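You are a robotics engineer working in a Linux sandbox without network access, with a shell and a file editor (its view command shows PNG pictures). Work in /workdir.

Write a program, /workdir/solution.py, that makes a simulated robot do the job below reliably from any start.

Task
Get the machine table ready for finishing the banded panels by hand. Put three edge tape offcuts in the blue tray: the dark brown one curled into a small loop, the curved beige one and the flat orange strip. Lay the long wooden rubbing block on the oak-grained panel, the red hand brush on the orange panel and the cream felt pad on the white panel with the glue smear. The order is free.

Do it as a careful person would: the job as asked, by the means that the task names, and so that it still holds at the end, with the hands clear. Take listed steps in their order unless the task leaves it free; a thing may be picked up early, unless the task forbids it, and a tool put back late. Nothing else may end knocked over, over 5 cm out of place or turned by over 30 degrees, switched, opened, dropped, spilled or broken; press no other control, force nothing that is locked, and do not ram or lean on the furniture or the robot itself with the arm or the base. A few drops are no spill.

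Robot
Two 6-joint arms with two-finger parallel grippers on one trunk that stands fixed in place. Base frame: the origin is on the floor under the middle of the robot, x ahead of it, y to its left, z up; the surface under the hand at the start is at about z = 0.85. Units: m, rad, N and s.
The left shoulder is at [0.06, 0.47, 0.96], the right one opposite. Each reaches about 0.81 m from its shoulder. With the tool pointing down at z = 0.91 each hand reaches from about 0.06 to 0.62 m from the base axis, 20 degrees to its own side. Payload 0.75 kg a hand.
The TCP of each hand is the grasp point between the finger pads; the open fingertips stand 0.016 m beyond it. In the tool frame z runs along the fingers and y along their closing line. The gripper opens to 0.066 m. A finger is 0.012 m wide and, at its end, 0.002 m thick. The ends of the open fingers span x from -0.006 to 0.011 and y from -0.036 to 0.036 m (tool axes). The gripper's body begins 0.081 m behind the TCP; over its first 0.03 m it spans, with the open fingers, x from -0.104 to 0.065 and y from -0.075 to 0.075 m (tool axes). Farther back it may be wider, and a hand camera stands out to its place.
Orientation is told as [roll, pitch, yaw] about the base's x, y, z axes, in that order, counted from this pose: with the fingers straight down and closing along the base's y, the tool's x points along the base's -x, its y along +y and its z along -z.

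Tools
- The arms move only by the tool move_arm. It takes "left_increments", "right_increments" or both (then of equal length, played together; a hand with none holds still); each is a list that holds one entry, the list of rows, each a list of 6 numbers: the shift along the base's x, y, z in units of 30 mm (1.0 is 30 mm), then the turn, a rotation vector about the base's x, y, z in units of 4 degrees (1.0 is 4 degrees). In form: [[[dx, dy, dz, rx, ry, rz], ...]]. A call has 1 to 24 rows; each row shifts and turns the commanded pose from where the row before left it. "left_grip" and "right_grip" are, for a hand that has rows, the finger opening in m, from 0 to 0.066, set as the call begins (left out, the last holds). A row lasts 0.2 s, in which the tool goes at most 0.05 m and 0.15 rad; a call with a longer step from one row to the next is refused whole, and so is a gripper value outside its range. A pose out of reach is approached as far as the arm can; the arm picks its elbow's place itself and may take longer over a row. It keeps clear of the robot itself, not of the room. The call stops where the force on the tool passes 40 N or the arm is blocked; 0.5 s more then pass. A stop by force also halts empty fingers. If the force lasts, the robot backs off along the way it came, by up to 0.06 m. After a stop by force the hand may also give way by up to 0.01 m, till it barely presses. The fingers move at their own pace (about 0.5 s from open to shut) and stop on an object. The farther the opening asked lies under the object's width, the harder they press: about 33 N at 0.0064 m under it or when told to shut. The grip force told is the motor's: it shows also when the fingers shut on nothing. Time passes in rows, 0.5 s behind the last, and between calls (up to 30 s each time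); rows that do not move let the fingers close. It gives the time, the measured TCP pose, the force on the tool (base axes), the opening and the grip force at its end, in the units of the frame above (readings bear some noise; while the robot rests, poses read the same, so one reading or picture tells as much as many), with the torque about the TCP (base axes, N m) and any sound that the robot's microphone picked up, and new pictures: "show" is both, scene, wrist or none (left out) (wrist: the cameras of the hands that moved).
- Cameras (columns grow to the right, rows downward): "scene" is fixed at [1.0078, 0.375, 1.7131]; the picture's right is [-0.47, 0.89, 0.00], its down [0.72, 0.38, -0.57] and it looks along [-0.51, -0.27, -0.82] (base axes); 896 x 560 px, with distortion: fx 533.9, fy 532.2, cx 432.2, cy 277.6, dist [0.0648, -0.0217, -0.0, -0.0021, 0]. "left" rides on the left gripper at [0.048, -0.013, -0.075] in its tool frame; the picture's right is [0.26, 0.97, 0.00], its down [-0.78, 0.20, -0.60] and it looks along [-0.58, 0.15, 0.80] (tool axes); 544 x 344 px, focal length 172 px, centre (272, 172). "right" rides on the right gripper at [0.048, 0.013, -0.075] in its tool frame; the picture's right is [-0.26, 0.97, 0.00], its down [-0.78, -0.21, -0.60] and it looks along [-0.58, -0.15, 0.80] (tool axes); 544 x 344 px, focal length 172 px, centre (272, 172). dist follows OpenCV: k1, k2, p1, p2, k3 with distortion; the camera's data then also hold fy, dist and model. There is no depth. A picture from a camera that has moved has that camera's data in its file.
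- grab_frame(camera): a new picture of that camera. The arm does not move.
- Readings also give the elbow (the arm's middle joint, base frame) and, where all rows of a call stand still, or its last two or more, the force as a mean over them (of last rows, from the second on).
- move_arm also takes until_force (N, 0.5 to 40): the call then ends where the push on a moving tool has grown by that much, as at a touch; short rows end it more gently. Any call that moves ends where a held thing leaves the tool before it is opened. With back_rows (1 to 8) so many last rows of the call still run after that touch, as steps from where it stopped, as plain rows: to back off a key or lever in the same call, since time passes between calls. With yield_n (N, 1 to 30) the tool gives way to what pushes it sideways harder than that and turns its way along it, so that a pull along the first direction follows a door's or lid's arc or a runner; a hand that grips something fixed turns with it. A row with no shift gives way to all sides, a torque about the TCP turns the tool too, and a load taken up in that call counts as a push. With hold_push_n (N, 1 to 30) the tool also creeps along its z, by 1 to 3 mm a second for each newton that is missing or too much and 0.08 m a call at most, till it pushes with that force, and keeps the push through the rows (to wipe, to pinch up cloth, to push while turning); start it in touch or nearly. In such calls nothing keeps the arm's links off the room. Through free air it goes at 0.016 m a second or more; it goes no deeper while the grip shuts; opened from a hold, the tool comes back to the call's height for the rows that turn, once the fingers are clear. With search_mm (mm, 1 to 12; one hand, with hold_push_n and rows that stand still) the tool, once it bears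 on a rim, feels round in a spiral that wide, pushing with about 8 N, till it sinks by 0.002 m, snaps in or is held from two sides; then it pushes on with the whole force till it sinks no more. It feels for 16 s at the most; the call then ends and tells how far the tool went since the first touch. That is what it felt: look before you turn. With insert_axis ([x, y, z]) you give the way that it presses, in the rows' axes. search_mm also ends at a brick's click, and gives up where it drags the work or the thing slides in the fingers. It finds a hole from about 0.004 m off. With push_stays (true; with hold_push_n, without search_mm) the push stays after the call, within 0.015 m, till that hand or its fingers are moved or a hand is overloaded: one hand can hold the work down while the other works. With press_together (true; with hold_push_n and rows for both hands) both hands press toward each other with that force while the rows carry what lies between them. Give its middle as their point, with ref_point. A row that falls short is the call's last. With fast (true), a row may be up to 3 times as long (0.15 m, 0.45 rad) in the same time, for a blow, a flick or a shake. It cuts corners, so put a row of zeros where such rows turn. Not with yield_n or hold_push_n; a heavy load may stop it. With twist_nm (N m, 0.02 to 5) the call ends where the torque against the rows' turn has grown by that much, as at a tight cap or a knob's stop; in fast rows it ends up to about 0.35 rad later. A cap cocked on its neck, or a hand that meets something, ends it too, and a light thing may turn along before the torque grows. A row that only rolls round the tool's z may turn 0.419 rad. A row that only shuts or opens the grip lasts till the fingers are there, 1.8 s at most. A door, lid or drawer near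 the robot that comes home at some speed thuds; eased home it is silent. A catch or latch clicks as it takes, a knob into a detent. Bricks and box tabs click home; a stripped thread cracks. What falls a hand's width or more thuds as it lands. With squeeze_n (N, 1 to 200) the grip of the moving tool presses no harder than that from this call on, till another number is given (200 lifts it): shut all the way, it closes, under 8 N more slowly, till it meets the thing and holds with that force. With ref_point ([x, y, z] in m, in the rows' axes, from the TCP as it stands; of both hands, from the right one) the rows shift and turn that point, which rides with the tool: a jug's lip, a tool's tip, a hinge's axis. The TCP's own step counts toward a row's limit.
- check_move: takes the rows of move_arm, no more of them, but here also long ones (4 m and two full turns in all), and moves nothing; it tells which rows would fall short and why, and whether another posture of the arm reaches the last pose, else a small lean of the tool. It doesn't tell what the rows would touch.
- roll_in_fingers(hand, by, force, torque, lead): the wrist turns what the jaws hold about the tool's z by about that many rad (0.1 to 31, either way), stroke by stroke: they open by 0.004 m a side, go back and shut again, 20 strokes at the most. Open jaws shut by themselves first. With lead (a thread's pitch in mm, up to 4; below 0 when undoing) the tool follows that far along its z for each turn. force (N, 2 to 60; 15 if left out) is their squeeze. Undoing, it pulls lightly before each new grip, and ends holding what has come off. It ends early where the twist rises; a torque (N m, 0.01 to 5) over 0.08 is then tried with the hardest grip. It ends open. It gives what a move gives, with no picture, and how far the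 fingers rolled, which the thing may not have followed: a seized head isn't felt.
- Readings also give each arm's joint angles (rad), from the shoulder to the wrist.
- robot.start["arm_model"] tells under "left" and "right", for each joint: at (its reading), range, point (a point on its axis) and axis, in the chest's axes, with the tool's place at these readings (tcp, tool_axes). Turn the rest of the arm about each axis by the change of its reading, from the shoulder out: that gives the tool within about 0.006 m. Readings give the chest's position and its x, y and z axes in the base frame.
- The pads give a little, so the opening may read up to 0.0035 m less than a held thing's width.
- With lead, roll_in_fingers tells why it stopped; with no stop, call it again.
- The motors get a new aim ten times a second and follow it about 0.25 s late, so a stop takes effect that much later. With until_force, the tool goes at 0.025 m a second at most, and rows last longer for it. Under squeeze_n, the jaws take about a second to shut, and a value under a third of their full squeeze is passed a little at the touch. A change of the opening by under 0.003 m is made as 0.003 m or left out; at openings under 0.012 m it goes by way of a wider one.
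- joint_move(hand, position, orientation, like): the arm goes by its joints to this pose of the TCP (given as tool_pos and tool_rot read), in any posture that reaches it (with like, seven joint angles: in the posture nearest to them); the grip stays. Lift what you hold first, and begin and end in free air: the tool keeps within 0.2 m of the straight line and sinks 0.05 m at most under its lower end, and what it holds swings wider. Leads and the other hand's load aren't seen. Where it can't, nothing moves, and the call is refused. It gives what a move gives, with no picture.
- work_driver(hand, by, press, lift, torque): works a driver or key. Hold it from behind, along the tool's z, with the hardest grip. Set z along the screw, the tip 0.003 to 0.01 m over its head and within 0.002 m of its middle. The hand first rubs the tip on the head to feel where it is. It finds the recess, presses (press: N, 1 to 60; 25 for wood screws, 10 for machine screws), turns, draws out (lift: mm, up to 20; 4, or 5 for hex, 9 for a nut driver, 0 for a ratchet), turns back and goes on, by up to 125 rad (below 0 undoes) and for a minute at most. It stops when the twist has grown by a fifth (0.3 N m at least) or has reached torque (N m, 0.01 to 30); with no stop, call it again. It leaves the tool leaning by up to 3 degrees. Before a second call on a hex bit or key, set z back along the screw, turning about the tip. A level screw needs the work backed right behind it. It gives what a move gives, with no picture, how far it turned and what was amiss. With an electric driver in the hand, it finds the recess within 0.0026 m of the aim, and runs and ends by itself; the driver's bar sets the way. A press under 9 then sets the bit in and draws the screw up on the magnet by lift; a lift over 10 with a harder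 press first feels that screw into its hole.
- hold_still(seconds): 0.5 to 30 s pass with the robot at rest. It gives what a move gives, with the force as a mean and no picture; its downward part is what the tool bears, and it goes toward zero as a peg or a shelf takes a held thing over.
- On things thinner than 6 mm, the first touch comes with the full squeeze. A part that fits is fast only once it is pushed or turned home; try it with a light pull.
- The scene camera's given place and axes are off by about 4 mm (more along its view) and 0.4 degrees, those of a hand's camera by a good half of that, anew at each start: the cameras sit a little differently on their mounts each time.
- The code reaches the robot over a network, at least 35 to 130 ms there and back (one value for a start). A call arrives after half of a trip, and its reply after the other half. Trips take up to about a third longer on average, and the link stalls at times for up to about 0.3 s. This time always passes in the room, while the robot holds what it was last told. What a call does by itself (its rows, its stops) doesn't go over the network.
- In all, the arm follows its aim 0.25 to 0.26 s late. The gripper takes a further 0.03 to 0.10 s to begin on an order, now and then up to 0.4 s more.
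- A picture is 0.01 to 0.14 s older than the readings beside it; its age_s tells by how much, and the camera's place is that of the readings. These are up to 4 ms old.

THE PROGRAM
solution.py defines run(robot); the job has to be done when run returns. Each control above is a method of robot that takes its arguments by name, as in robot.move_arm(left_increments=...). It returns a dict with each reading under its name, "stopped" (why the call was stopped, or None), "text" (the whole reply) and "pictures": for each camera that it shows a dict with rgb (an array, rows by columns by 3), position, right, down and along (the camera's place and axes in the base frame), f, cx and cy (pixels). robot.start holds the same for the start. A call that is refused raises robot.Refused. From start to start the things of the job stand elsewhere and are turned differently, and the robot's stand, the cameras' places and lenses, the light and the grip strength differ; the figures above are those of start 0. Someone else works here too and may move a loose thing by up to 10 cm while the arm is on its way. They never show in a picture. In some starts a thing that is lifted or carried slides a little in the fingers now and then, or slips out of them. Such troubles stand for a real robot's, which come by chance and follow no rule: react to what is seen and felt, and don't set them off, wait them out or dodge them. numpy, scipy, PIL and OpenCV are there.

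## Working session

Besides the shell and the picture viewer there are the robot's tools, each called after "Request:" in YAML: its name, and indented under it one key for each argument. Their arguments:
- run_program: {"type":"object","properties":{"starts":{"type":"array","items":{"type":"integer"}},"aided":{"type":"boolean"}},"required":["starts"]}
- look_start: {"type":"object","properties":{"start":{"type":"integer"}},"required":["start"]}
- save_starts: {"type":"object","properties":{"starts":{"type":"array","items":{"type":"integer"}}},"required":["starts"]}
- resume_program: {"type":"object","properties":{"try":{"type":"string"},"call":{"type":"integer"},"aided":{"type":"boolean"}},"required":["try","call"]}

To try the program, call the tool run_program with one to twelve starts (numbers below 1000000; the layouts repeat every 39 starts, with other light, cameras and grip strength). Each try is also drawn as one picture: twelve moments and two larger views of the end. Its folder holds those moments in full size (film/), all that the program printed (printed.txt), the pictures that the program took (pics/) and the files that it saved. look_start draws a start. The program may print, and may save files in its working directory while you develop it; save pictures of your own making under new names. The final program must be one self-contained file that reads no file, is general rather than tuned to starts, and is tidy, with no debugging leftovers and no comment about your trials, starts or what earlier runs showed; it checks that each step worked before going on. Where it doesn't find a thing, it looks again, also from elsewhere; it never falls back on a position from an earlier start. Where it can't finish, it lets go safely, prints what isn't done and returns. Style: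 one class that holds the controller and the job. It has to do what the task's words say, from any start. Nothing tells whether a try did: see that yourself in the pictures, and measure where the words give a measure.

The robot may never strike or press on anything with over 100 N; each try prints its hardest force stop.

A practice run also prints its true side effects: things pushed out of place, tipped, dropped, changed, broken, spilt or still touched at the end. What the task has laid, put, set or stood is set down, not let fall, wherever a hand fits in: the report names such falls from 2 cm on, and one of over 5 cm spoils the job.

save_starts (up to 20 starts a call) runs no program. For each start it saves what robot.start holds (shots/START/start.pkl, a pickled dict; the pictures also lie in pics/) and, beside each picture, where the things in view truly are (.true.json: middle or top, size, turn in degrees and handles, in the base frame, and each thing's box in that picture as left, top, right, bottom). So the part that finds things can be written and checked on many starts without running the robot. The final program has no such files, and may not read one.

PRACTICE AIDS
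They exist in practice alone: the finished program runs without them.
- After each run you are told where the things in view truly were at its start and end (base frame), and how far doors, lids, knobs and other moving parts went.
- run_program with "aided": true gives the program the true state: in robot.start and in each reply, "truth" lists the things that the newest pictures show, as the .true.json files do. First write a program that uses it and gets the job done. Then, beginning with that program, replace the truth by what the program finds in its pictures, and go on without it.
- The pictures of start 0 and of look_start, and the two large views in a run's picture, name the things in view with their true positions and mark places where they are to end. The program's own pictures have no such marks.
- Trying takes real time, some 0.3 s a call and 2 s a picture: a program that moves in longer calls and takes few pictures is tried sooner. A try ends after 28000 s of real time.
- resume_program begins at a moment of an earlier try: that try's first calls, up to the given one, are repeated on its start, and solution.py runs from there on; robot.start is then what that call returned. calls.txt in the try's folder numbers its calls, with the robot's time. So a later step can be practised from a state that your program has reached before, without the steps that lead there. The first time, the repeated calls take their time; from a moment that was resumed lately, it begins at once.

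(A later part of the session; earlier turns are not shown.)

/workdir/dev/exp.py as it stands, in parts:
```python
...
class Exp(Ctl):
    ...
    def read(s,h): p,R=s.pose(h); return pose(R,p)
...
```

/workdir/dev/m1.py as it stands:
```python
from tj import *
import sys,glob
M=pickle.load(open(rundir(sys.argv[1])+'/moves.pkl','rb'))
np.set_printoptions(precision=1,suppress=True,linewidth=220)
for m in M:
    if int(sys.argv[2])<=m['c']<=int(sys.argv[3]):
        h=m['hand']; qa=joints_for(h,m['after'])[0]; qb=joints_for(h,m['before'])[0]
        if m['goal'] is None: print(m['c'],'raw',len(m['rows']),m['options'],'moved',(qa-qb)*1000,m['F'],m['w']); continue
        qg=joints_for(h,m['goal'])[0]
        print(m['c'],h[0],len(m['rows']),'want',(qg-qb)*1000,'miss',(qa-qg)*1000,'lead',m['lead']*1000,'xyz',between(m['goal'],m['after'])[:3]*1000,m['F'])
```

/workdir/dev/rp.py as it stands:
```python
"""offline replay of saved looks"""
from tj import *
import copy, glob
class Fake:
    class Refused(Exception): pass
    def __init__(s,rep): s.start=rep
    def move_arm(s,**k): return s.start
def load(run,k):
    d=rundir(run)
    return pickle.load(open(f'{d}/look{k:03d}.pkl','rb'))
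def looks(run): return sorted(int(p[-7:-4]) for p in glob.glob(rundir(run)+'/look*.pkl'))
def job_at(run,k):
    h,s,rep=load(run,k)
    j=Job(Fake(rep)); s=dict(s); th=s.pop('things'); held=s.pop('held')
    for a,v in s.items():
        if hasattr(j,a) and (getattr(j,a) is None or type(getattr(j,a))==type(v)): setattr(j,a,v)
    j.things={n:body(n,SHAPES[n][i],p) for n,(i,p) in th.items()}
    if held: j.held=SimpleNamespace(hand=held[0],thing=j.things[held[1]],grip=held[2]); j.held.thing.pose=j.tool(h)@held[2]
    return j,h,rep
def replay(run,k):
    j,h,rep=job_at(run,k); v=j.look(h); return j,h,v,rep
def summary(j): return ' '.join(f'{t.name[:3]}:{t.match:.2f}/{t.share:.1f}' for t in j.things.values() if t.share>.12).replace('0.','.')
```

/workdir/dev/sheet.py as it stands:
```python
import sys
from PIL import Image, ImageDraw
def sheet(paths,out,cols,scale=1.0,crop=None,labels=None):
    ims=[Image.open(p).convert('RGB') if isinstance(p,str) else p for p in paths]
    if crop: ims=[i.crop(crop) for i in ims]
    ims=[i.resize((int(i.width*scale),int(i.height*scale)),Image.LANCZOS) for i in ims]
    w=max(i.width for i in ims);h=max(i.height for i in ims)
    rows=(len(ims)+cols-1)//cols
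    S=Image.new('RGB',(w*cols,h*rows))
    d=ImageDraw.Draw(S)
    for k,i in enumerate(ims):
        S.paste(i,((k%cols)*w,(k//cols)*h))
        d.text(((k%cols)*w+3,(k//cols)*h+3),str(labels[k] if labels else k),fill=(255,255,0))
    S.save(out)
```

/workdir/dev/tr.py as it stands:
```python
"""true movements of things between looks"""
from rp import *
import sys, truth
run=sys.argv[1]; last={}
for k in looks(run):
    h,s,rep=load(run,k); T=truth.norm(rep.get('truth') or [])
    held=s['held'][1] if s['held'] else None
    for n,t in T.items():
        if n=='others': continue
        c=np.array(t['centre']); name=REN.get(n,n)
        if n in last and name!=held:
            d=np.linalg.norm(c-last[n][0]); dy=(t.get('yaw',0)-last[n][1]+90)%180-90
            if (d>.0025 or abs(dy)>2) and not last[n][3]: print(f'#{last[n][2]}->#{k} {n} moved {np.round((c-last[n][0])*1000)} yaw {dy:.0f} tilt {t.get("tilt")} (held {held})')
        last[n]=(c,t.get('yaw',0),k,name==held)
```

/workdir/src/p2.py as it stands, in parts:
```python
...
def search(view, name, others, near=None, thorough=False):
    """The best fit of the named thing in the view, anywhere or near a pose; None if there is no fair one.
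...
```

```bash
cd /workdir/dev; sed -n 45,46p ../runs/014_start1/log.txt | cut -c1-200; python3 -c "
from sheet import sheet
r='/workdir/runs/014_start1/'
import re
n=[int(re.search(r'#(\d+)',open(r+'log.txt').read().split('\n')[45]).group(1)),74,75,76,77,78]
sheet([r+f'fit{k:03d}.jpg' for k in n],'/workdir/view/a.png',3,1.0,labels=n)"; python3 m1.py 14:1 207 219
```

```text
    find pad near  False 
  #19 c70 r t108 z0.976 err[2.5 -0.9 -3.7][-2.0 -1.0 1.5] d4.5 tra:.93/.3 whi:.86/.8 pad:.32/1.0
207 raw 4 {'hold_push_n': 5} moved [  0.6   3.2   5.8  -1.1 -11.7  -0.3] [6.3, 1.9, 16.4] 0.0403
208 raw 4 {'hold_push_n': 5} moved [ 2.1 -0.2 -0.6  2.   0.   0.4] [-7.3, -4.9, 11.0] 0.0219
209 raw 18 {'hold_push_n': 5} moved [   34.7  -114.6   199.6   -17.7   -45.2 -1318.1] [11.5, 8.5, 11.2] 0.0219
210 raw 1 {'show': 'wrist', 'hold_push_n': 5} moved [ 0.3 -0.5  0.8 -0.1 -0.3 -3.7] [12.2, 8.2, 11.6] 0.0219
211 raw 19 {'hold_push_n': 5} moved [  64.4 -496.3  751.     4.9 -252.8   45.2] [8.6, 5.7, 10.8] 0.0219
212 raw 1 {'show': 'wrist', 'hold_push_n': 5} moved [ 0.3 -1.5  2.2  0.4 -3.6  1. ] [8.1, 4.7, 11.7] 0.0219
213 raw 6 {'hold_push_n': 5} moved [ 144.2 -105.8  123.3    3.8  -21.7  140.4] [8.0, 6.4, 12.6] 0.0219
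214 raw 1 {'show': 'wrist', 'hold_push_n': 5} moved [ 1.5 -0.8  1.3  0.1 -0.6  1.4] [7.5, 7.1, 10.9] 0.0219
215 raw 1 {'hold_push_n': 5} moved [  9.7 -16.5  25.1  -0.4  -1.8  18.7] [5.7, 4.5, 6.5] 0.0221
216 raw 1 {'show': 'wrist', 'hold_push_n': 5} moved [-0.3  0.1  4.3  1.6 -8.7 -1.4] [5.5, 2.1, 7.1] 0.0221
217 raw 3 {} moved [1.7 0.6 1.7 0.4 0.5 1.4] [1.8, -0.7, 4.9] 0.0339
218 r 4 want [   0.  -111.7  -78.7   -3.7  190.3    6.4] miss [ 1.2  7.6  8.8 -0.9 -4.4  6.2] lead [  0.  -14.   -7.   -2.5   4.    2. ] xyz [-1.9 -1.9 -4. ] [1.6, 0.0, -10.6]
219 raw 1 {'show': 'wrist'} moved [ 1.1 -0.2 -2.9  0.   3.1  1.2] [2.4, 0.6, -9.8] 0.0339
```

View /workdir/view/a.png

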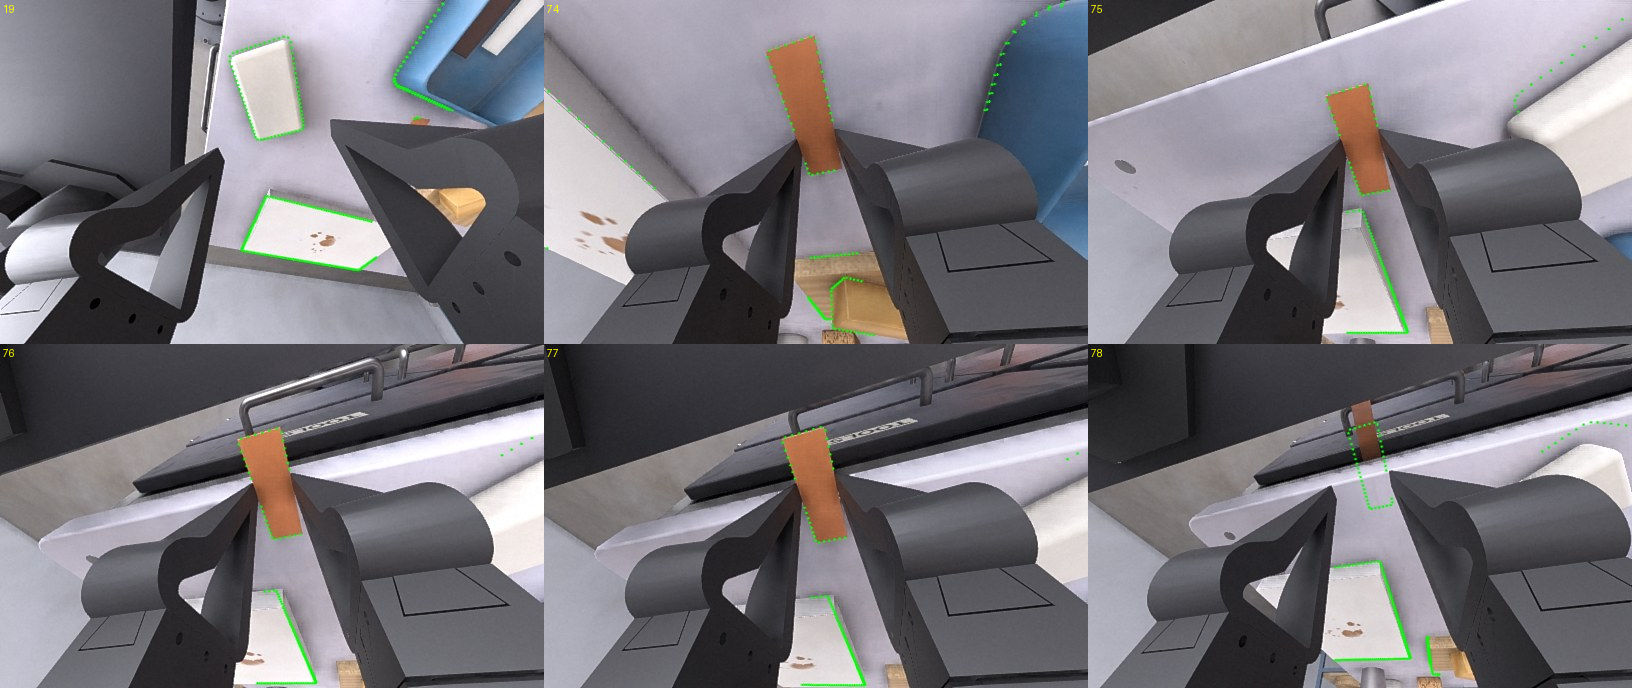

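```bash
cd /workdir; sed -n 2,62p runs/014_start5/log.txt | grep -v "force" | cut -c1-190; cd dev; python3 tr.py 14:5 | head -12
```

```text
  #0 c6 scene edge 0.2230 0.2 tra:.92/1.0 ora:.91/1.0 oak:.96/1.0 whi:.80/1.0 bru:.96/1.0 blo:.89/1.0
  #1 c7 l t17 z1.076 err[-4.6 -2.7 0.2][-0.5 -1.6 0.0] d5.4 ora:.84/.9 oak:.97/.2 bru:.91/1.0 loo:.94/.4 cur:.99/1.0
  #2 c8 r t18 z1.069 err[8.0 -8.0 -6.6][-1.2 2.7 2.8] d13.1 tra:.99/.4 ora:.96/.6 oak:.96/.8 whi:.95/.7 blo:.89/1.0 pad:.70/1.0<9> str:.93/1.0 cur:.96/.8
  #3 c9 scene edge 0.2220 0.2 tra:.93/1.0 ora:.91/1.0 oak:.97/1.0 whi:.80/1.0 bru:.94/1.0 blo:.88/1.0 pad:1.00/1.0 str:.99/1.0 loo:.99/1.0 cur:.93/1.0
PLAN brush c9 cost 4.0 (2.5) left at [-71.9 0.0] tilt 35 open 0.06 
  #4 c12 l t28 z0.974 err[-9.6 -2.2 -3.3][-1.6 -1.0 -1.4] d6.8 tra:.97/.3 ora:.88/.5 bru:.94/.9 loo:.97/1.0
    settle x1 miss[-0.0 -0.4 0.7][-0.2 -0.0 -0.2] F[0.2, -2.0, 6.6]
  #5 c14 l t30 z0.954 err[-10.2 -2.2 -5.2][-1.7 -1.5 -1.4] d2.0 tra:.96/.2 ora:.78/.4 bru:.95/.9<8> loo:.96/.9<8>
    settle x1 miss[-0.4 0.2 -0.1][0.0 -0.0 -0.0] F[1.1, -0.7, 7.0]
    closed 0.0215 32.7
  #6 c18 l t35 z0.937 err[-11.9 -1.1 -1.9][-1.5 -1.0 -1.4] d3.8 dgrip[-6.5 0.3 2.5][-0.3 -8.1 -1.0] w0.0215 tra:.99/.2 bru:.94/.3<9> loo:.92/.8<9>
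      load true tilt 8 z [0.849, 0.964] | mine tilt 9 z 0.844 0.961
LAY brush c 18
  #7 c21 l t41 z0.947 err[-9.9 -0.8 2.5][-0.7 -2.4 -0.9] d4.8 dgrip[-1.8 -0.2 1.6][0.6 -11.5 1.5] w0.0215 ora:.00/.2<267> oak:.99/.4 bru:.68/.2
      load true tilt 11 z [0.844, 0.977] | mine tilt 11 z 0.846 0.971
RECOVER c 21 None the orange panel has moved
    find orange panel near  False 
  #8 c23 scene edge 0.2220 0.2 tra:.93/1.0 ora:.03/1.0 oak:.93/1.0 whi:.81/1.0 bru:.68/.2 blo:.88/1.0 pad:1.00/1.0 str:.99/1.0 loo:.98/1.0 cur:.93/1.0
    find orange panel near  False 
  #9 c24 l t43 z0.956 err[-9.7 -1.3 3.6][-0.3 -2.3 -0.6] d1.3 dgrip[0.0 0.0 0.0][0.0 0.0 0.0] w0.0215 ora:.00/.3<267> oak:1.00/.4 bru:.63/.3
      load true tilt 12 z [0.848, 0.985] | mine tilt 12 z 0.852 0.980
LAY brush c 24
    find orange panel near  False 
  #10 c27 l t47 z0.943 err[-11.2 -0.4 -9.4][-5.0 4.8 1.6] d13.2 dgrip[0.1 -0.2 5.2][0.4 -5.5 1.7] w0.0215 ora:.22/.4<281> oak:.42/.2 bru:.65/.3
      load true tilt 13 z [0.849, 0.987] | mine tilt 13 z 0.835 0.963
RECOVER c 27 None the orange panel has moved
    find orange panel near  False 
  #11 c29 scene edge 0.2220 0.2 tra:.92/1.0 ora:.03/1.0 oak:.92/1.0 whi:.81/1.0 bru:.65/.3 blo:.88/1.0 pad:1.00/1.0 str:.99/1.0 loo:.97/1.0 cur:.93/1.0
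    find orange panel near  False 
  #12 c30 l t50 z0.948 err[-11.2 0.9 -9.9][-5.7 5.6 2.0] d1.4 dgrip[0.0 0.0 0.0][0.0 0.0 0.0] w0.0215 ora:.21/.4<281> oak:.44/.2 bru:.59/.3
      load true tilt 15 z [0.848, 0.995] | mine tilt 14 z 0.836 0.969
LAY brush c 30
    find orange panel near  False 
  #13 c33 l t54 z0.958 err[-11.7 -0.0 -9.7][-4.6 5.7 1.4] d1.1 dgrip[-1.1 -1.6 10.5][0.9 -5.4 -0.7] w0.0215 ora:.19/.5<281> oak:.46/.1 bru:.64/.8
      load true tilt 18 z [0.847, 1.008] | mine tilt 6 z 0.860 0.961
RECOVER c 33 None the orange panel has moved
    find orange panel near  False 
  #14 c36 scene edge 0.2220 0.2 tra:.92/1.0 ora:.03/1.0 oak:.93/1.0 whi:.80/1.0 bru:.64/.8 blo:.89/1.0 pad:1.00/1.0 str:.99/1.0 loo:.97/1.0 cur:.93/1.0
    find orange panel near  False 
  #15 c37 l t58 z0.963 err[-11.0 0.8 -10.1][-5.0 6.1 1.6] d1.1 dgrip[0.0 0.0 0.0][0.0 0.0 0.0] w0.0215 ora:.22/.4<281> oak:.42/.1 bru:.67/.8
      load true tilt 20 z [0.847, 1.017] | mine tilt 6 z 0.863 0.967
LAY brush c 37
    find orange panel near  False 
  #16 c40 l t62 z0.968 err[-11.5 1.4 -8.2][-2.6 6.0 2.0] d2.1 dgrip[1.0 -0.3 4.5][-1.0 0.1 -3.8] w0.0215 ora:.19/.5<281> bru:.63/.9<15>
      load true tilt 21 z [0.846, 1.02] | mine tilt 4 z 0.887 0.961
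RECOVER c 40 None the orange panel has moved
    find orange panel near  False 
  #17 c43 scene edge 0.2220 0.2 tra:.92/1.0 ora:.03/1.0 oak:.93/1.0 whi:.80/1.0 bru:.63/.9 blo:.88/1.0 pad:1.00/1.0 str:.99/1.0 loo:.91/1.0 cur:.92/1.0
    find orange panel near  False 
  #18 c44 l t65 z0.970 err[-11.8 -3.1 -9.0][0.4 6.9 -0.6] d4.6 dgrip[0.0 0.0 0.0][0.0 0.0 0.0] w0.0215 ora:.37/.3<281> bru:.63/.9<9>
      load true tilt 22 z [0.846, 1.023] | mine tilt 7 z 0.885 0.964
LAY brush c 44
  #19 c47 l t68 z0.970 err[-11.0 -6.6 -11.6][3.9 6.1 -3.6] d4.5 dgrip[0.0 0.0 0.0][0.0 0.0 0.0] w0.0215 ora:.55/.3<281> bru:.67/1.0<9>
      load true tilt 22 z [0.848, 1.026] | mine tilt 3 z 0.889 0.963
    settle x4 miss[0.1 -0.3 0.5][-0.2 0.0 0.0] F[1.5, -2.6, 6.0]
  #20 c52 l t72 z0.964 err[-10.0 -6.0 -13.4][4.5 5.5 -4.5] d2.2 dgrip[0.0 0.0 0.0][0.0 0.0 0.0] w0.0215 ora:.60/.3<281> bru:.70/.9<9>
      load true tilt 21 z [0.847, 1.021] | mine tilt 1 z 0.883 0.957
    settle x4 miss[1.0 0.3 1.4][0.2 -0.3 -0.0] F[-2.3, 2.3, -2.4]
    find orange panel near  False 
    find brush near  False 
  #21 c60 l t82 z1.061 err[-9.7 -4.9 -22.8][3.0 11.1 -3.7] d9.5 ora:.36/.3<281> bru:.00/.5<48>
#6->#7 orange moved [261. -31.   0.] yaw -2 tilt 0 (held brush)
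#6->#7 shelf label moved [262. -29.   0.] yaw -2 tilt 0 (held brush)
#9->#10 orange moved [14. -1.  0.] yaw -1 tilt 0 (held brush)
#9->#10 shelf label moved [15.  1.  0.] yaw -1 tilt 0 (held brush)
#27->#28 block moved [-51.  30.   0.] yaw 0 tilt 0 (held None)
#36->#37 oak moved [22.  7.  0.] yaw -5 tilt 0 (held block)
#36->#37 part label moved [22.  7.  0.] yaw -5 tilt 0 (held block)
```

```bash
cd /workdir; wc -l src/*.py; cat src/build.sh; cat src/p1.py
```

```text
  100 src/debug.py
  251 src/p1.py
  279 src/p2.py
  144 src/p3.py
  121 src/p4.py
  477 src/p5.py
 1372 total
#!/bin/sh
cd /workdir/src; cat p[0-9].py > ../dev/job.py
if [ "$1" = debug ]; then cat ../dev/job.py debug.py > ../solution.py; fi
if [ "$1" = final ]; then cp ../dev/job.py ../solution.py; fi
"""Put three edge tape offcuts in the tray and lay block, brush and pad on their panels.

Things are found by fitting their known shapes to the colour edges in the pictures. The same fit
tells where a hand's camera, and so the hand, truly is among them, which the joints do not.
"""
from types import SimpleNamespace

import cv2
import numpy as np
from scipy.spatial import ConvexHull
from scipy.spatial.transform import Rotation

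TABLE = 0.85
UP = np.array([0.0, 0.0, 1.0])
DEG = np.pi / 180
GOALS = {'brush': 'orange panel', 'block': 'oak panel', 'pad': 'white panel',
         'strip': 'tray', 'curve': 'tray', 'loop': 'tray'}
SUPPORTS = {'tray': 0.005, 'orange panel': 0.018, 'oak panel': 0.018, 'white panel': 0.018}  # floor heights


# ---------------------------------------------------------------- poses (4 x 4)

def pose(rotation=np.eye(3), position=(0, 0, 0)):
    out = np.eye(4)
    out[:3, :3], out[:3, 3] = rotation, position
    return out


def turn(vector):
    return Rotation.from_rotvec(vector).as_matrix()


def flat(x, y, yaw, z=0.0):
    """A level pose, or one for each entry where arrays are given."""
    x, y, yaw, z = np.broadcast_arrays(x, y, yaw, z)
    out = np.tile(np.eye(4), x.shape + (1, 1))
    out[..., 0, 0] = out[..., 1, 1] = np.cos(yaw)
    out[..., 1, 0], out[..., 0, 1] = np.sin(yaw), -np.sin(yaw)
    out[..., :3, 3] = np.stack([x, y, z], axis=-1)
    return out


def raised(frames, height):
    return flat(0, 0, 0, height) @ frames


def apply(frames, points):
    return points @ np.swapaxes(frames[..., :3, :3], -1, -2) + frames[..., None, :3, 3]


def nudged(frame, step):
    """The frame shifted by step[:3] and turned about its own origin by step[3:]."""
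    return pose(turn(step[3:]) @ frame[:3, :3], frame[:3, 3] + step[:3])


def between(start, end):
    """The step that nudges start into end."""
    spin = Rotation.from_matrix(end[:3, :3] @ start[:3, :3].T).as_rotvec()
    return np.r_[end[:3, 3] - start[:3, 3], spin]


def yaw_of(frames):
    return np.arctan2(frames[..., 1, 0], frames[..., 0, 0])


def unit(vectors):
    return vectors / (np.linalg.norm(vectors, axis=-1, keepdims=True) + 1e-12)


def ramp(values, low, high):
    return np.clip((values - low) / (high - low), 0, 1)


def line(start, end, stride=0.02, spin=0.08):
    """Poses along the straight way to the end."""
    step = between(start, end)
    count = int(max(np.linalg.norm(step[:3]) / stride, np.linalg.norm(step[3:]) / spin)) + 1
    return [nudged(start, step * (k + 1) / count) for k in range(count)]


def near_to(first, second, shift, spin):
    step = between(first, second)
    return np.linalg.norm(step[:3]) < shift and np.linalg.norm(step[3:]) < spin


def combinations(*ranges):
    return np.stack(np.meshgrid(*ranges, indexing='ij'), axis=-1).reshape(-1, len(ranges))


# ---------------------------------------------------------------- shapes, made of convex parts

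def rounded(length, width, radius, steps):
    """The outline of a rectangle with round corners."""
    points = []
    for k, signs in enumerate(((1, 1), (-1, 1), (-1, -1), (1, -1))):
        angles = (k + np.linspace(0, 1, steps)) * np.pi / 2
        middle = np.array([length / 2 - radius, width / 2 - radius]) * signs
        points.extend(middle + radius * np.c_[np.cos(angles), np.sin(angles)])
    return np.array(points)


def at_height(outline, z):
    return np.concatenate([outline, np.zeros_like(outline[..., :1]) + z], axis=-1)


def prism(outline, bottom, top):
    return np.vstack([at_height(outline, bottom), at_height(outline, top)])


def slab(length, width, bottom, top, bevel=0.0):
    return np.vstack([prism(rounded(length - 2 * bevel, width - 2 * bevel, 0, 1), bottom, top),
                      prism(rounded(length, width, bevel, 2), bottom + bevel, top - bevel)])


def wall(line, height, thickness):
    """A thin upright wall along a line, one part for each of its stretches."""
    side = unit(np.gradient(line, axis=0)) @ np.array([[0, 1], [-1, 0]]) * thickness / 2
    return [prism(np.vstack([(line + side)[k:k + 2], (line - side)[k:k + 2]]), 0, height)
            for k in range(len(line) - 1)]


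def bar(*sections):
    """A bar along x through bevelled sections (x, width, bottom, top, bevel)."""
    return np.array([(x, y, z + (bottom + top) / 2) for x, width, bottom, top, bevel in sections
                     for y, z in rounded(width, top - bottom, bevel, 2)])


def underside(solids):
    """Points along the lower edges of the solids."""
    points = []
    for solid in solids:
        ring = at_height(solid[ConvexHull(solid[:, :2]).vertices, :2], solid[:, 2].min())
        for start, end in zip(ring, np.roll(ring, -1, axis=0)):
            points.extend(np.linspace(start, end, int(np.linalg.norm(end - start) / 0.015) + 2))
    return np.array(points)[np.unique(np.round(np.array(points) / 0.004), axis=0, return_index=True)[1]]


def shape(colour, parts, plain=(), period=np.pi, **grip):
    """A shape whose parts show the colour, while its plain parts only take up room.

    grip: holds (rows of x, y, yaw, cost), the fingertips' height there, the width between the
    fingers, the openings to come with, widest first, and the opening to shut to.
    """
    solids = list(parts) + list(plain)
    faces = [np.unique(ConvexHull(part).equations.round(6), axis=0) for part in solids]
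    planes = np.array([np.resize(face, (max(map(len, faces)), 4)) for face in faces])
    points = np.unique(np.vstack(solids).round(5), axis=0)
    return SimpleNamespace(colour=colour, parts=list(parts), solids=solids, planes=planes, period=period,
                           size=np.ptp(points, axis=0), underside=underside(solids), **grip)


def holds_along(places, middle=0.0, cost=15.0):
    return np.array([(x, 0, 0, cost * abs(x - middle)) for x in places])


def curled_tape(colour, line, height, period, holds):
    """Tape standing on its edge, held by its wall at the line's points named in holds, each at a cost."""
    heading = np.gradient(line, axis=0)
    rows = [(*line[k], np.arctan2(heading[k, 1], heading[k, 0]), cost) for k, cost in holds.items()]
    return shape(colour, wall(line, height, 0.001), period=period, holds=np.array(rows), tips=0.005,
                 width=0.001, openings=(0.022, 0.013), shut=0.0)


def make_shapes():
    """For each thing, the ways in which it can lie; the usual one comes first."""
    rim = rounded(0.167, 0.117, 0.009, 3)
    lap, bow = np.linspace(0, 2 * np.pi, 21), np.linspace(-0.833, 0.833, 11)
    red = [bar((-0.0195, 0.0334, 0.045, 0.0595, 0.003), (0.107, 0.0334, 0.045, 0.0595, 0.003),
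               (0.1405, 0.026, 0.046, 0.059, 0.003)),
           bar((-0.138, 0.0174, 0.0574, 0.075, 0.004), (0, 0.0214, 0.047, 0.068, 0.005))]
    bristles = [bar((-0.012, 0.032, 0, 0.045, 0.001), (0.135, 0.032, 0, 0.045, 0.001))]
    brush = [shape('red', red, bristles, 2 * np.pi, tips=0.042, width=0.02,
                   holds=holds_along([-0.07, -0.055, -0.04, -0.003, 0.01, 0.025, 0.04, 0.055, 0.07, 0.085], 0.025), openings=(0.06, 0.048), shut=0.0)]
    for side in (-1, 1):
        fallen = pose(turn([side * np.pi / 2, 0, 0]), (0, side * 0.06, 0.0167))
        brush.append(shape('red', [apply(fallen, part) for part in red], [apply(fallen, bristles[0])], 2 * np.pi,
                           holds=holds_along([-0.037, -0.05]), tips=0.005, width=0.021,
                           openings=(0.05, 0.036), shut=0.0))
    return {
        'tray': [shape('blue', wall(np.vstack([rim, rim[:1]]), 0.045, 0.002) + [prism(rim, 0, 0.004)])],
        'orange panel': [shape('warm', [slab(0.3, 0.17, 0, 0.018)])],
        'oak panel': [shape('wood', [slab(0.26, 0.14, 0, 0.018)])],
        'white panel': [shape('white', [slab(0.28, 0.16, 0.0175, 0.018)], [slab(0.279, 0.159, 0, 0.0175)])],
        'brush': brush,
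        'block': [shape('wood', [slab(0.17, 0.0315, 0, 0.032, 0.001)], holds=holds_along(np.arange(-3, 4) * 0.015),
                        tips=0.008, width=0.0315, openings=(0.058, 0.044), shut=0.0)],
        'pad': [shape('cream', [slab(0.0845, 0.0545, 0, 0.025, 0.003)], holds=holds_along([-0.015, 0, 0.015]),
                      tips=0.006, width=0.0545, openings=(0.066,), shut=0.047),
                shape('cream', [slab(0.0845, 0.025, 0, 0.0545, 0.003)], holds=holds_along([-0.015, 0, 0.015]),
                      tips=0.025, width=0.025, openings=(0.05, 0.038), shut=0.02)],
        'strip': [shape('orange', [slab(0.07, 0.022, 0, 0.001)], holds=holds_along([-0.027, 0.027], cost=0),
                        tips=-0.006, width=0.022, openings=(0.04, 0.034), shut=0.0195)],
        'loop': [curled_tape('brown', np.c_[0.0445 * np.cos(lap), 0.0247 * np.sin(lap)], 0.018, np.pi,
                             {k + half: cost for half in (0, 10) for k, cost in ((3, .5), (4, .2), (5, 0), (6, .2), (7, .5))})],
        'curve': [curled_tape('beige', np.c_[0.075 * np.sin(bow), 0.075 * np.cos(bow) - 0.0628], 0.022, 2 * np.pi,
                              {2: 0.6, 3: 0.3, 4: 0.1, 5: 0, 6: 0.1, 7: 0.3, 8: 0.6})],
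    }


def finger_shape(side):
    """One finger, in the tool's axes with the gripper shut."""
    tip = at_height(rounded(0.0098, 0.0018, 0, 1) + (0.0033, 0.0009), 0.016)
    root = at_height(np.array([(0.02, 0.024), (-0.016, 0.024), (-0.02, 0.0045), (0.02, 0)]), -0.04)
    waist = 0.65 * tip + 0.35 * root
    knuckle = np.array([(x, y, z) for y in (0, 0.03) for x, z in (
        (-0.019, -0.04), (0.023, -0.038), (0.032, -0.048), (0.032, -0.072), (-0.021, -0.058), (-0.012, -0.072))])
    parts = [(part + (0, 0.0003, 0)) * (1, side, 1) for part in (np.vstack([tip, waist]), np.vstack([waist, root]), knuckle)]
    return shape('black', parts[:1], parts[1:])


SHAPES = make_shapes()
FINGERS = {side: finger_shape(side) for side in (-1, 1)}


def level_play(shift, spin):
    return np.diag([shift, shift, 0, 0, 0, spin])


def body(name, form, frame):
    """A shape at a pose. A fit may move it by about its play, and tells what share is seen and how well it matches."""
    return SimpleNamespace(name=name, shape=form, pose=frame, play=np.zeros((6, 6)), share=0.0, match=0.0)


def pierced(thing, eye, points, reach, solids=slice(None), margin=0.0):
    """Which sight lines from the eye pass through the thing, up to reach times the way to the points."""
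    inverse = np.linalg.inv(thing.pose)
    start, rays = inverse[:3] @ np.r_[eye, 1], (points - eye) @ inverse[:3, :3].T
    planes = thing.shape.planes[solids]
    room = margin - planes[..., :3] @ start - planes[..., 3]
    rate = (rays @ planes[..., :3].reshape(-1, 3).T).reshape(len(rays), *room.shape)
    crossing = room / np.where(abs(rate) < 1e-12, 1e-12, rate)
    enter = np.where(rate <= -1e-12, crossing, 0).max(axis=2)
    leave = np.where(rate > -1e-12, crossing, reach).min(axis=2)
    return (np.maximum(enter, 0) < np.minimum(leave, reach)).any(axis=1)


def inset(support, points):
    """How far the points lie inside the support's outline."""
    local = apply(np.linalg.inv(support.pose), points)
    return (support.shape.size[:2] / 2 - abs(local[..., :2])).min(axis=-1)


def floor_height(things, points):
    """The height of the table, panel or tray floor under each point."""
    heights = np.full(points.shape[:-1], TABLE)
    for thing in things:
        if thing.name in SUPPORTS:
            heights[inset(thing, points) > 0] = TABLE + SUPPORTS[thing.name]
    return heights
```

```bash
cd /workdir; cat src/p2.py
```

```text
# ---------------------------------------------------------------- pictures

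def project(view, points):
    return to_pixels(view, (points - view.pose[:3, 3]) @ view.pose[:3, :3])


def to_pixels(view, local):
    depth = local[..., 2:]
    return np.where(depth > 0.01, local[..., :2] / np.maximum(depth, 0.01) * view.focal + view.centre, -1e4)


def sample(image, pixels, outside=0.0):
    """The image's values at pixels, an array of any shape that ends in 2."""
    listed = pixels.reshape(-1, 2)
    padded = np.zeros((len(listed) // 1024 + 1, 1024, 2), np.float32)
    padded.reshape(-1, 2)[:len(listed)] = listed
    values = cv2.remap(image, padded, None, cv2.INTER_LINEAR, borderValue=outside)
    return values.reshape(-1, *image.shape[2:])[:len(listed)].reshape(pixels.shape[:-1] + image.shape[2:])


def silhouettes(view, things):
    """A mask of the pixels that the things cover."""
    mask = np.zeros(view.clear.shape, np.uint8)
    for thing in things:
        for solid in thing.shape.solids:
            local = apply(np.linalg.inv(view.pose) @ thing.pose, solid)
            if local[:, 2].max() > 0.011:
                local[:, 2] = np.maximum(local[:, 2], 0.011)
                cv2.fillConvexPoly(mask, cv2.convexHull(to_pixels(view, local).round().astype(np.int32)), 1)
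    return mask


def camera_pose(picture):
    axes = np.array([picture[key] for key in ('right', 'down', 'along')]).T
    return pose(Rotation.from_matrix(axes).as_matrix(), picture['position'])


def make_view(picture, frame, things=(), table=None):
    """A pinhole view from that pose, with one map for each colour, judged against the table's colour."""
    rgb = np.asarray(picture['rgb'], np.float32)
    focal = np.array([picture['f'], picture.get('fy', picture['f'])])
    centre = np.array([picture['cx'], picture['cy']]) - 0.5
    clear = np.ones(rgb.shape[:2], np.float32)
    if picture.get('dist') is not None:
        lens = np.array([[focal[0], 0, centre[0]], [0, focal[1], centre[1]], [0, 0, 1]])
        rgb, clear = (cv2.undistort(image, lens, np.asarray(picture['dist'], float)) for image in (rgb, clear))
    view = SimpleNamespace(rgb=rgb, focal=focal, centre=centre, pose=frame,
                           clear=cv2.erode(clear, np.ones((3, 3)), borderValue=0))
    logs = np.log(cv2.GaussianBlur(rgb, (0, 0), 0.7) + 6)
    tint = np.dstack([logs[..., 0] - logs[..., 1], logs[..., 1] - logs[..., 2], logs.mean(axis=2)])
    view.table = table_tint(view, tint, things, table)
    view.tint = tint - view.table
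    view.colours = colour_maps(view.tint)
    panel = silhouettes(view, [thing for thing in things if thing.name == 'white panel']) > 0
    if panel.any():  # there, only what is yellower than the panel counts as cream
        yellow = view.tint[panel, 1]
        view.colours['cream'][panel] *= ramp(yellow - np.percentile(yellow, 35), 0.01, 0.03)
    return view


def table_tint(view, tint, things, earlier):
    """The table's red, yellow and light: it is the bluest of the wide, pale surfaces."""
    pixels = project(view, at_height(combinations(np.arange(0.24, 0.9, 0.005), np.arange(-0.4, 0.6, 0.005)), TABLE))
    tints = sample(tint, pixels)[sample(silhouettes(view, things), pixels) == 0]
    tints = tints[(abs(tints[:, :2]).max(axis=1) < 0.2) & (tints[:, 2] > 4.3)]
    if len(tints) < 50:
        return np.float32([0.03, -0.04, 5.1]) if earlier is None else earlier
    return np.median(tints[abs(tints[:, 1] - np.percentile(tints[:, 1], 25)) < 0.025], axis=0)


def colour_maps(tint):
    red, yellow, light = tint[..., 0], tint[..., 1], tint[..., 2]
    hue, strength = np.arctan2(yellow, red) / DEG, np.hypot(red, yellow)

    def hued(low, high, weakest):
        return ramp(hue, low - 5, low + 5) * ramp(hue, high + 5, high - 5) * ramp(strength / weakest, 0.6, 1.4)

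    blue = ramp(-red - 0.5 * yellow, 0.07, 0.17)
    pale = ramp(strength, 0.24, 0.17) * ramp(light, -1.5, -1.2) * ramp(yellow - abs(red), -0.01, 0.02)
    hairline = ramp(red - cv2.GaussianBlur(red, (0, 0), 3), 0.005, 0.015) * ramp(red, 0.012, 0.03)
    brown = np.maximum(ramp(red, 0.04, 0.09), hairline) * ramp(light, -0.2, -0.45) * ramp(yellow - red, 0.11, 0.06)
    return {
        'red': hued(-15, 18, 0.3),
        'orange': hued(24, 53, 0.22) * ramp(light, -1.4, -1.0),
        'warm': hued(24, 76, 0.2),
        'wood': hued(53, 76, 0.16),
        'beige': hued(42, 80, 0.08),
        'blue': blue,
        'brown': np.maximum(brown, 0.6 * ramp(light, -0.8, -1.2) * (1 - blue)) * ramp(strength, 0.45, 0.35),
        'black': ramp(light, -0.45, -0.75) * ramp(strength, 0.2, 0.12),
        'cream': pale * ramp(yellow - 0.25 * np.maximum(light, 0), 0.035, 0.065),
        'white': pale * ramp(yellow, 0.015, 0.04) * ramp(light, -0.25, 0.0),
    }


def edge_contrast(thing, inner, outer, tint_change):
    """How clearly a colour ends or changes its shade, which is all there is to see on a ground of like colour."""
    change = np.linalg.norm(tint_change * np.float32([2, 2, 0.4]), axis=-1)
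    worth = 0.7 if thing.pose[2, 3] > TABLE + 0.003 else 0.45
    return np.maximum(inner - outer, worth * inner * ramp(change, 0.04, 0.1))


# ---------------------------------------------------------------- fitting shapes to pictures

def contour(view, thing, blockers=(), spacing=0.005):
    """Points on the thing's outline that the camera sees, with their outward normals."""
    eye = view.pose[:3, 3]
    forward = unit(unit(thing.pose[:3, 3] - eye) - 3 * UP)
    across = unit(np.cross(forward, [1.0, 0.0, 0.0]))
    axes = np.array([across, np.cross(forward, across), forward]).T
    starts, ends, middles = [], [], []
    for part in thing.shape.parts:
        corners = apply(thing.pose, part) - eye
        local = corners @ axes
        order = cv2.convexHull(np.float32(local[:, :2] / np.maximum(local[:, 2:], 0.005)), returnPoints=False)[:, 0]
        starts.append(corners[order])
        ends.append(corners[np.roll(order, -1)])
        middles.append(np.tile(corners.mean(axis=0), (len(order), 1)))
    starts, ends, middles = np.vstack(starts), np.vstack(ends), np.vstack(middles)
    normals = unit(np.cross(starts, ends))
    depth = -np.sum(normals * middles, axis=1)
    counts = np.round(np.linalg.norm(ends - starts, axis=1) / spacing + 0.2).astype(int)
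    edge = np.repeat(np.arange(len(counts)), counts)
    share = (np.arange(len(edge)) - (np.cumsum(counts) - counts)[edge] + 0.5) / counts[edge]
    points, outward = eye + starts[edge] + share[:, None] * (ends - starts)[edge], (normals * np.sign(depth)[:, None])[edge]
    outer = ~pierced(thing, eye, points + 0.0012 * outward, 10.0, slice(len(thing.shape.parts)))
    shown = outer.copy()
    if blockers:
        shown &= sample(view.clear, project(view, points)) > 0.99
        for blocker in blockers:
            if blocker.name != thing.name and shown.any():
                shown[shown] = ~pierced(blocker, eye, points[shown], 0.97, margin=0.001)
    depth = abs(depth)[edge][shown]
    scale = view.focal[0] / np.linalg.norm(points[shown] - eye, axis=1)  # pixels per metre
    return SimpleNamespace(points=points[shown], outward=outward[shown], depth=depth, scale=scale,
                           grain=np.maximum(0.001 * scale, 1), weight=0.1 + ramp(depth * scale, 1, 2.5),
                           share=shown.sum() / max(outer.sum(), 1))


def flanks(rim, gap):
    """Points about gap inside and outside the contour."""
    return (rim.points - np.minimum(gap, rim.depth)[:, None] * rim.outward,
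            rim.points + np.reshape(gap, (-1, 1)) * rim.outward)


def find_edges(view, thing, rim, span):
    """For each contour point: its pixel, its normal, how far along that the colour ends, and how clearly.

    Distances are counted in grains: a pixel or, from close by, a millimetre.
    """
    pixels = project(view, rim.points)
    along = unit(project(view, rim.points + 1e-4 * np.cross(rim.outward, unit(rim.points - view.pose[:3, 3]))) - pixels)
    normals = along[:, ::-1] * [1, -1]
    normals *= np.sign(np.sum(normals * (project(view, rim.points + 1e-4 * rim.outward) - pixels), axis=1))[:, None]
    steps = np.arange(-span - 3, span + 3.1, 0.5)
    across = pixels[:, None] + steps[:, None] * (rim.grain[:, None] * normals)[:, None]
    like, tint, rgb, clear = (sample(image, across) for image in
                              (view.colours[thing.shape.colour], view.tint, view.rgb, view.clear))
    at = np.arange(6, len(steps) - 6)
    contrast = edge_contrast(thing, np.max([like[:, at - k] for k in (2, 3, 4)], axis=0),
                             (like[:, at + 2] + like[:, at + 4]) / 2,
                             np.mean([tint[:, at - k] - tint[:, at + k] for k in (2, 4, 6)], axis=0))
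    contrast *= np.minimum(clear[:, at - 5], clear[:, at + 5]) > 0.99
    slope = np.linalg.norm(rgb[:, at + 1] - rgb[:, at - 1], axis=2)
    merit = contrast * np.sqrt(np.minimum(slope, 40) + 2) * np.exp(-0.5 * (steps[at] / span) ** 2)
    rows, best = np.arange(len(pixels))[:, None], merit.argmax(axis=1)[:, None]
    near = np.clip(best + np.arange(-3, 4), 0, len(at) - 1)
    weight = np.maximum(slope[rows, near] - 0.6 * slope[rows, near].max(axis=1, keepdims=True), 1e-6)
    shift = (weight * steps[at][near]).sum(axis=1) / weight.sum(axis=1)
    return pixels, normals / rim.grain[:, None], shift, contrast[rows, best][:, 0]


def refine(view, things, blockers, camera_play=(0.0, 0.0), spans=(10, 6, 4, 3, 3)):
    """Move the camera and the things, each within its play, until the contours lie on the colour edges."""
    bodies = [view] + things
    first = [item.pose for item in bodies]
    plays = [np.diag(np.repeat(camera_play, 3))] + [thing.play for thing in things]
    moves = np.zeros(6 * len(bodies))
    for span in spans:
        rows, shifts, weights = [np.zeros((0, len(moves)))], [[]], [[]]
        for k, thing in enumerate(things, 1):
            rim = contour(view, thing, things + blockers)
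            thing.share, thing.match = rim.share, 0.0
            if len(rim.points) < 4:
                continue
            pixels, normals, shift, contrast = find_edges(view, thing, rim, span)
            thing.match = np.average(ramp(contrast, 0.15, 0.7) * ramp(abs(shift), 2.5, 1.0), weights=rim.weight)
            pull = np.stack([np.sum((project(view, rim.points + 1e-5 * axis) - pixels) * normals, axis=1)
                             for axis in np.eye(3)], axis=1) / 1e-5
            row = np.zeros((len(pull), len(moves)))
            row[:, :6] = -np.c_[pull, np.cross(rim.points - view.pose[:3, 3], pull)] @ plays[0]
            row[:, 6 * k:6 * k + 6] = np.c_[pull, np.cross(rim.points - thing.pose[:3, 3], pull)] @ plays[k]
            rows.append(row)
            shifts.append(shift)
            weights.append(ramp(contrast, 0.2, 0.7) * np.minimum(rim.scale / 1600, 1))
        rows, shifts, weights = np.vstack(rows), np.concatenate(shifts), np.concatenate(weights)
        step = np.zeros(len(moves))
        for tolerance in (span, span / 2, span / 3, span / 4):
            weighed = rows.T * weights / (1 + ((shifts - rows @ step) / tolerance) ** 2) ** 2
            step = np.linalg.solve(weighed @ rows + np.eye(len(moves)), weighed @ shifts - moves)
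        moves += step
        for k, item in enumerate(bodies):
            item.pose = nudged(first[k], plays[k] @ moves[6 * k:6 * k + 6])


def aim_camera(view, things, limit):
    """Turn the camera, by no more than limit, to where the things' contours fit its picture best."""
    angles = np.arange(-limit, limit + DEG / 2, DEG)
    spins = combinations(angles, angles, [-2 * DEG, 0, 2 * DEG])
    turns = Rotation.from_rotvec(spins).as_matrix()
    score = -20 * np.linalg.norm(spins, axis=1)
    for thing in things:
        rim = contour(view, thing, things, 0.01)
        if len(rim.points) >= 4:
            like = cv2.GaussianBlur(view.colours[thing.shape.colour], (0, 0), 2.5)
            inner, outer = (sample(like, to_pixels(view, (points - view.pose[:3, 3]) @ view.pose[:3, :3] @ turns), np.nan)
                            for points in flanks(rim, 5 / rim.scale))
            score += np.nan_to_num(inner - outer) @ rim.scale / view.focal[0]
    view.pose = view.pose @ pose(turns[score.argmax()])


def candidates(view, form, like, floor, near):
    """The few level poses at the floor's height where the shape's contour fits the edges of that map best."""
    step, tile, pad = np.clip(form.size[1] / 9, 0.003, 0.01), 40, 60
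    xs, ys = (np.arange(low - pad * step, high + (pad + tile) * step, step) for low, high in ((0.2, 0.85), (-0.7, 0.7)))
    ground = sample(cv2.GaussianBlur(like, (0, 0), 0.7), project(view, at_height(combinations(xs, ys), floor)))
    windows = np.lib.stride_tricks.sliding_window_view(ground.reshape(len(xs), len(ys)), (tile, tile))
    eye, found = view.pose[:3, 3], []
    for i, j in combinations(*(np.arange(pad, len(axis) - pad - tile, tile) for axis in (xs, ys))):
        middle = np.array([xs[i + tile // 2], ys[j + tile // 2]])
        if windows[i - 10:i + 11:20, j - 10:j + 11:20].sum() < 10:
            continue
        if near is not None and abs(middle - near[:2, 3]).max() > 0.15 + tile * step / 2:
            continue
        for yaw in np.linspace(0, form.period, int(form.period * form.size[0] / 3.5 / step), endpoint=False):
            rim = contour(view, body('', form, flat(*middle, yaw, floor)), spacing=min(form.size[0] / 12, 0.02))
            if len(rim.points) < 4:
                continue
            layers = []
            for points in flanks(rim, 1.2 * step):
                shadows = eye + (points - eye) * ((floor - eye[2]) / (points[:, 2:] - eye[2]))
                offsets = np.clip(np.round((shadows[:, :2] - middle) / step), -pad, pad).astype(int)
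                layers.append(windows[i + offsets[:, 0], j + offsets[:, 1]])
            score = np.tensordot(rim.weight / rim.weight.sum(), layers[0] * (1 - layers[1]), 1)
            di, dj = np.unravel_index(score.argmax(), score.shape)
            found.append((score.max(), flat(xs[i + di], ys[j + dj], yaw, floor)))
    kept = []
    for score, frame in sorted(found, key=lambda entry: -entry[0])[:80]:
        if score > 0.15 and sum(np.linalg.norm(frame[:2, 3] - other[:2, 3]) < 0.04 for other in kept) < 2:
            kept.append(frame)
    return kept[:8]


def search(view, name, others, near=None, thorough=False):
    """The best fit of the named thing in the view, anywhere or near a pose; None if there is no fair one.

    A thorough search also tries the supports and the other ways in which the thing can lie.
    """
    supports = [other for other in others if thorough and name in GOALS and other.name in SUPPORTS]
    fits = []
    for support in [None] + supports:
        claimed = silhouettes(view, [other for other in others if other is not support])
        unclaimed = view.clear * (1 - cv2.dilate(claimed, np.ones((3, 3))))
        floor, around = (TABLE + SUPPORTS[support.name], support.pose) if support else (TABLE, near)
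        for form in SHAPES[name] if thorough else SHAPES[name][:1]:
            for frame in candidates(view, form, view.colours[form.colour] * unclaimed, floor, around):
                thing = body(name, form, frame)
                thing.play = level_play(0.02, 0.3)
                refine(view, [thing], others, spans=(6, 4, 3, 3))
                lies = name in SUPPORTS or floor_height(others, thing.pose[None, :3, 3]) == floor
                if lies and (near is None or np.linalg.norm(thing.pose[:2, 3] - near[:2, 3]) < 0.16):
                    fits.append(thing)
    return max((thing for thing in fits if merit_of(thing) > 0.62), key=merit_of, default=None)


def merit_of(thing):
    return thing.match * ramp(thing.share, 0.1, 0.7)
```

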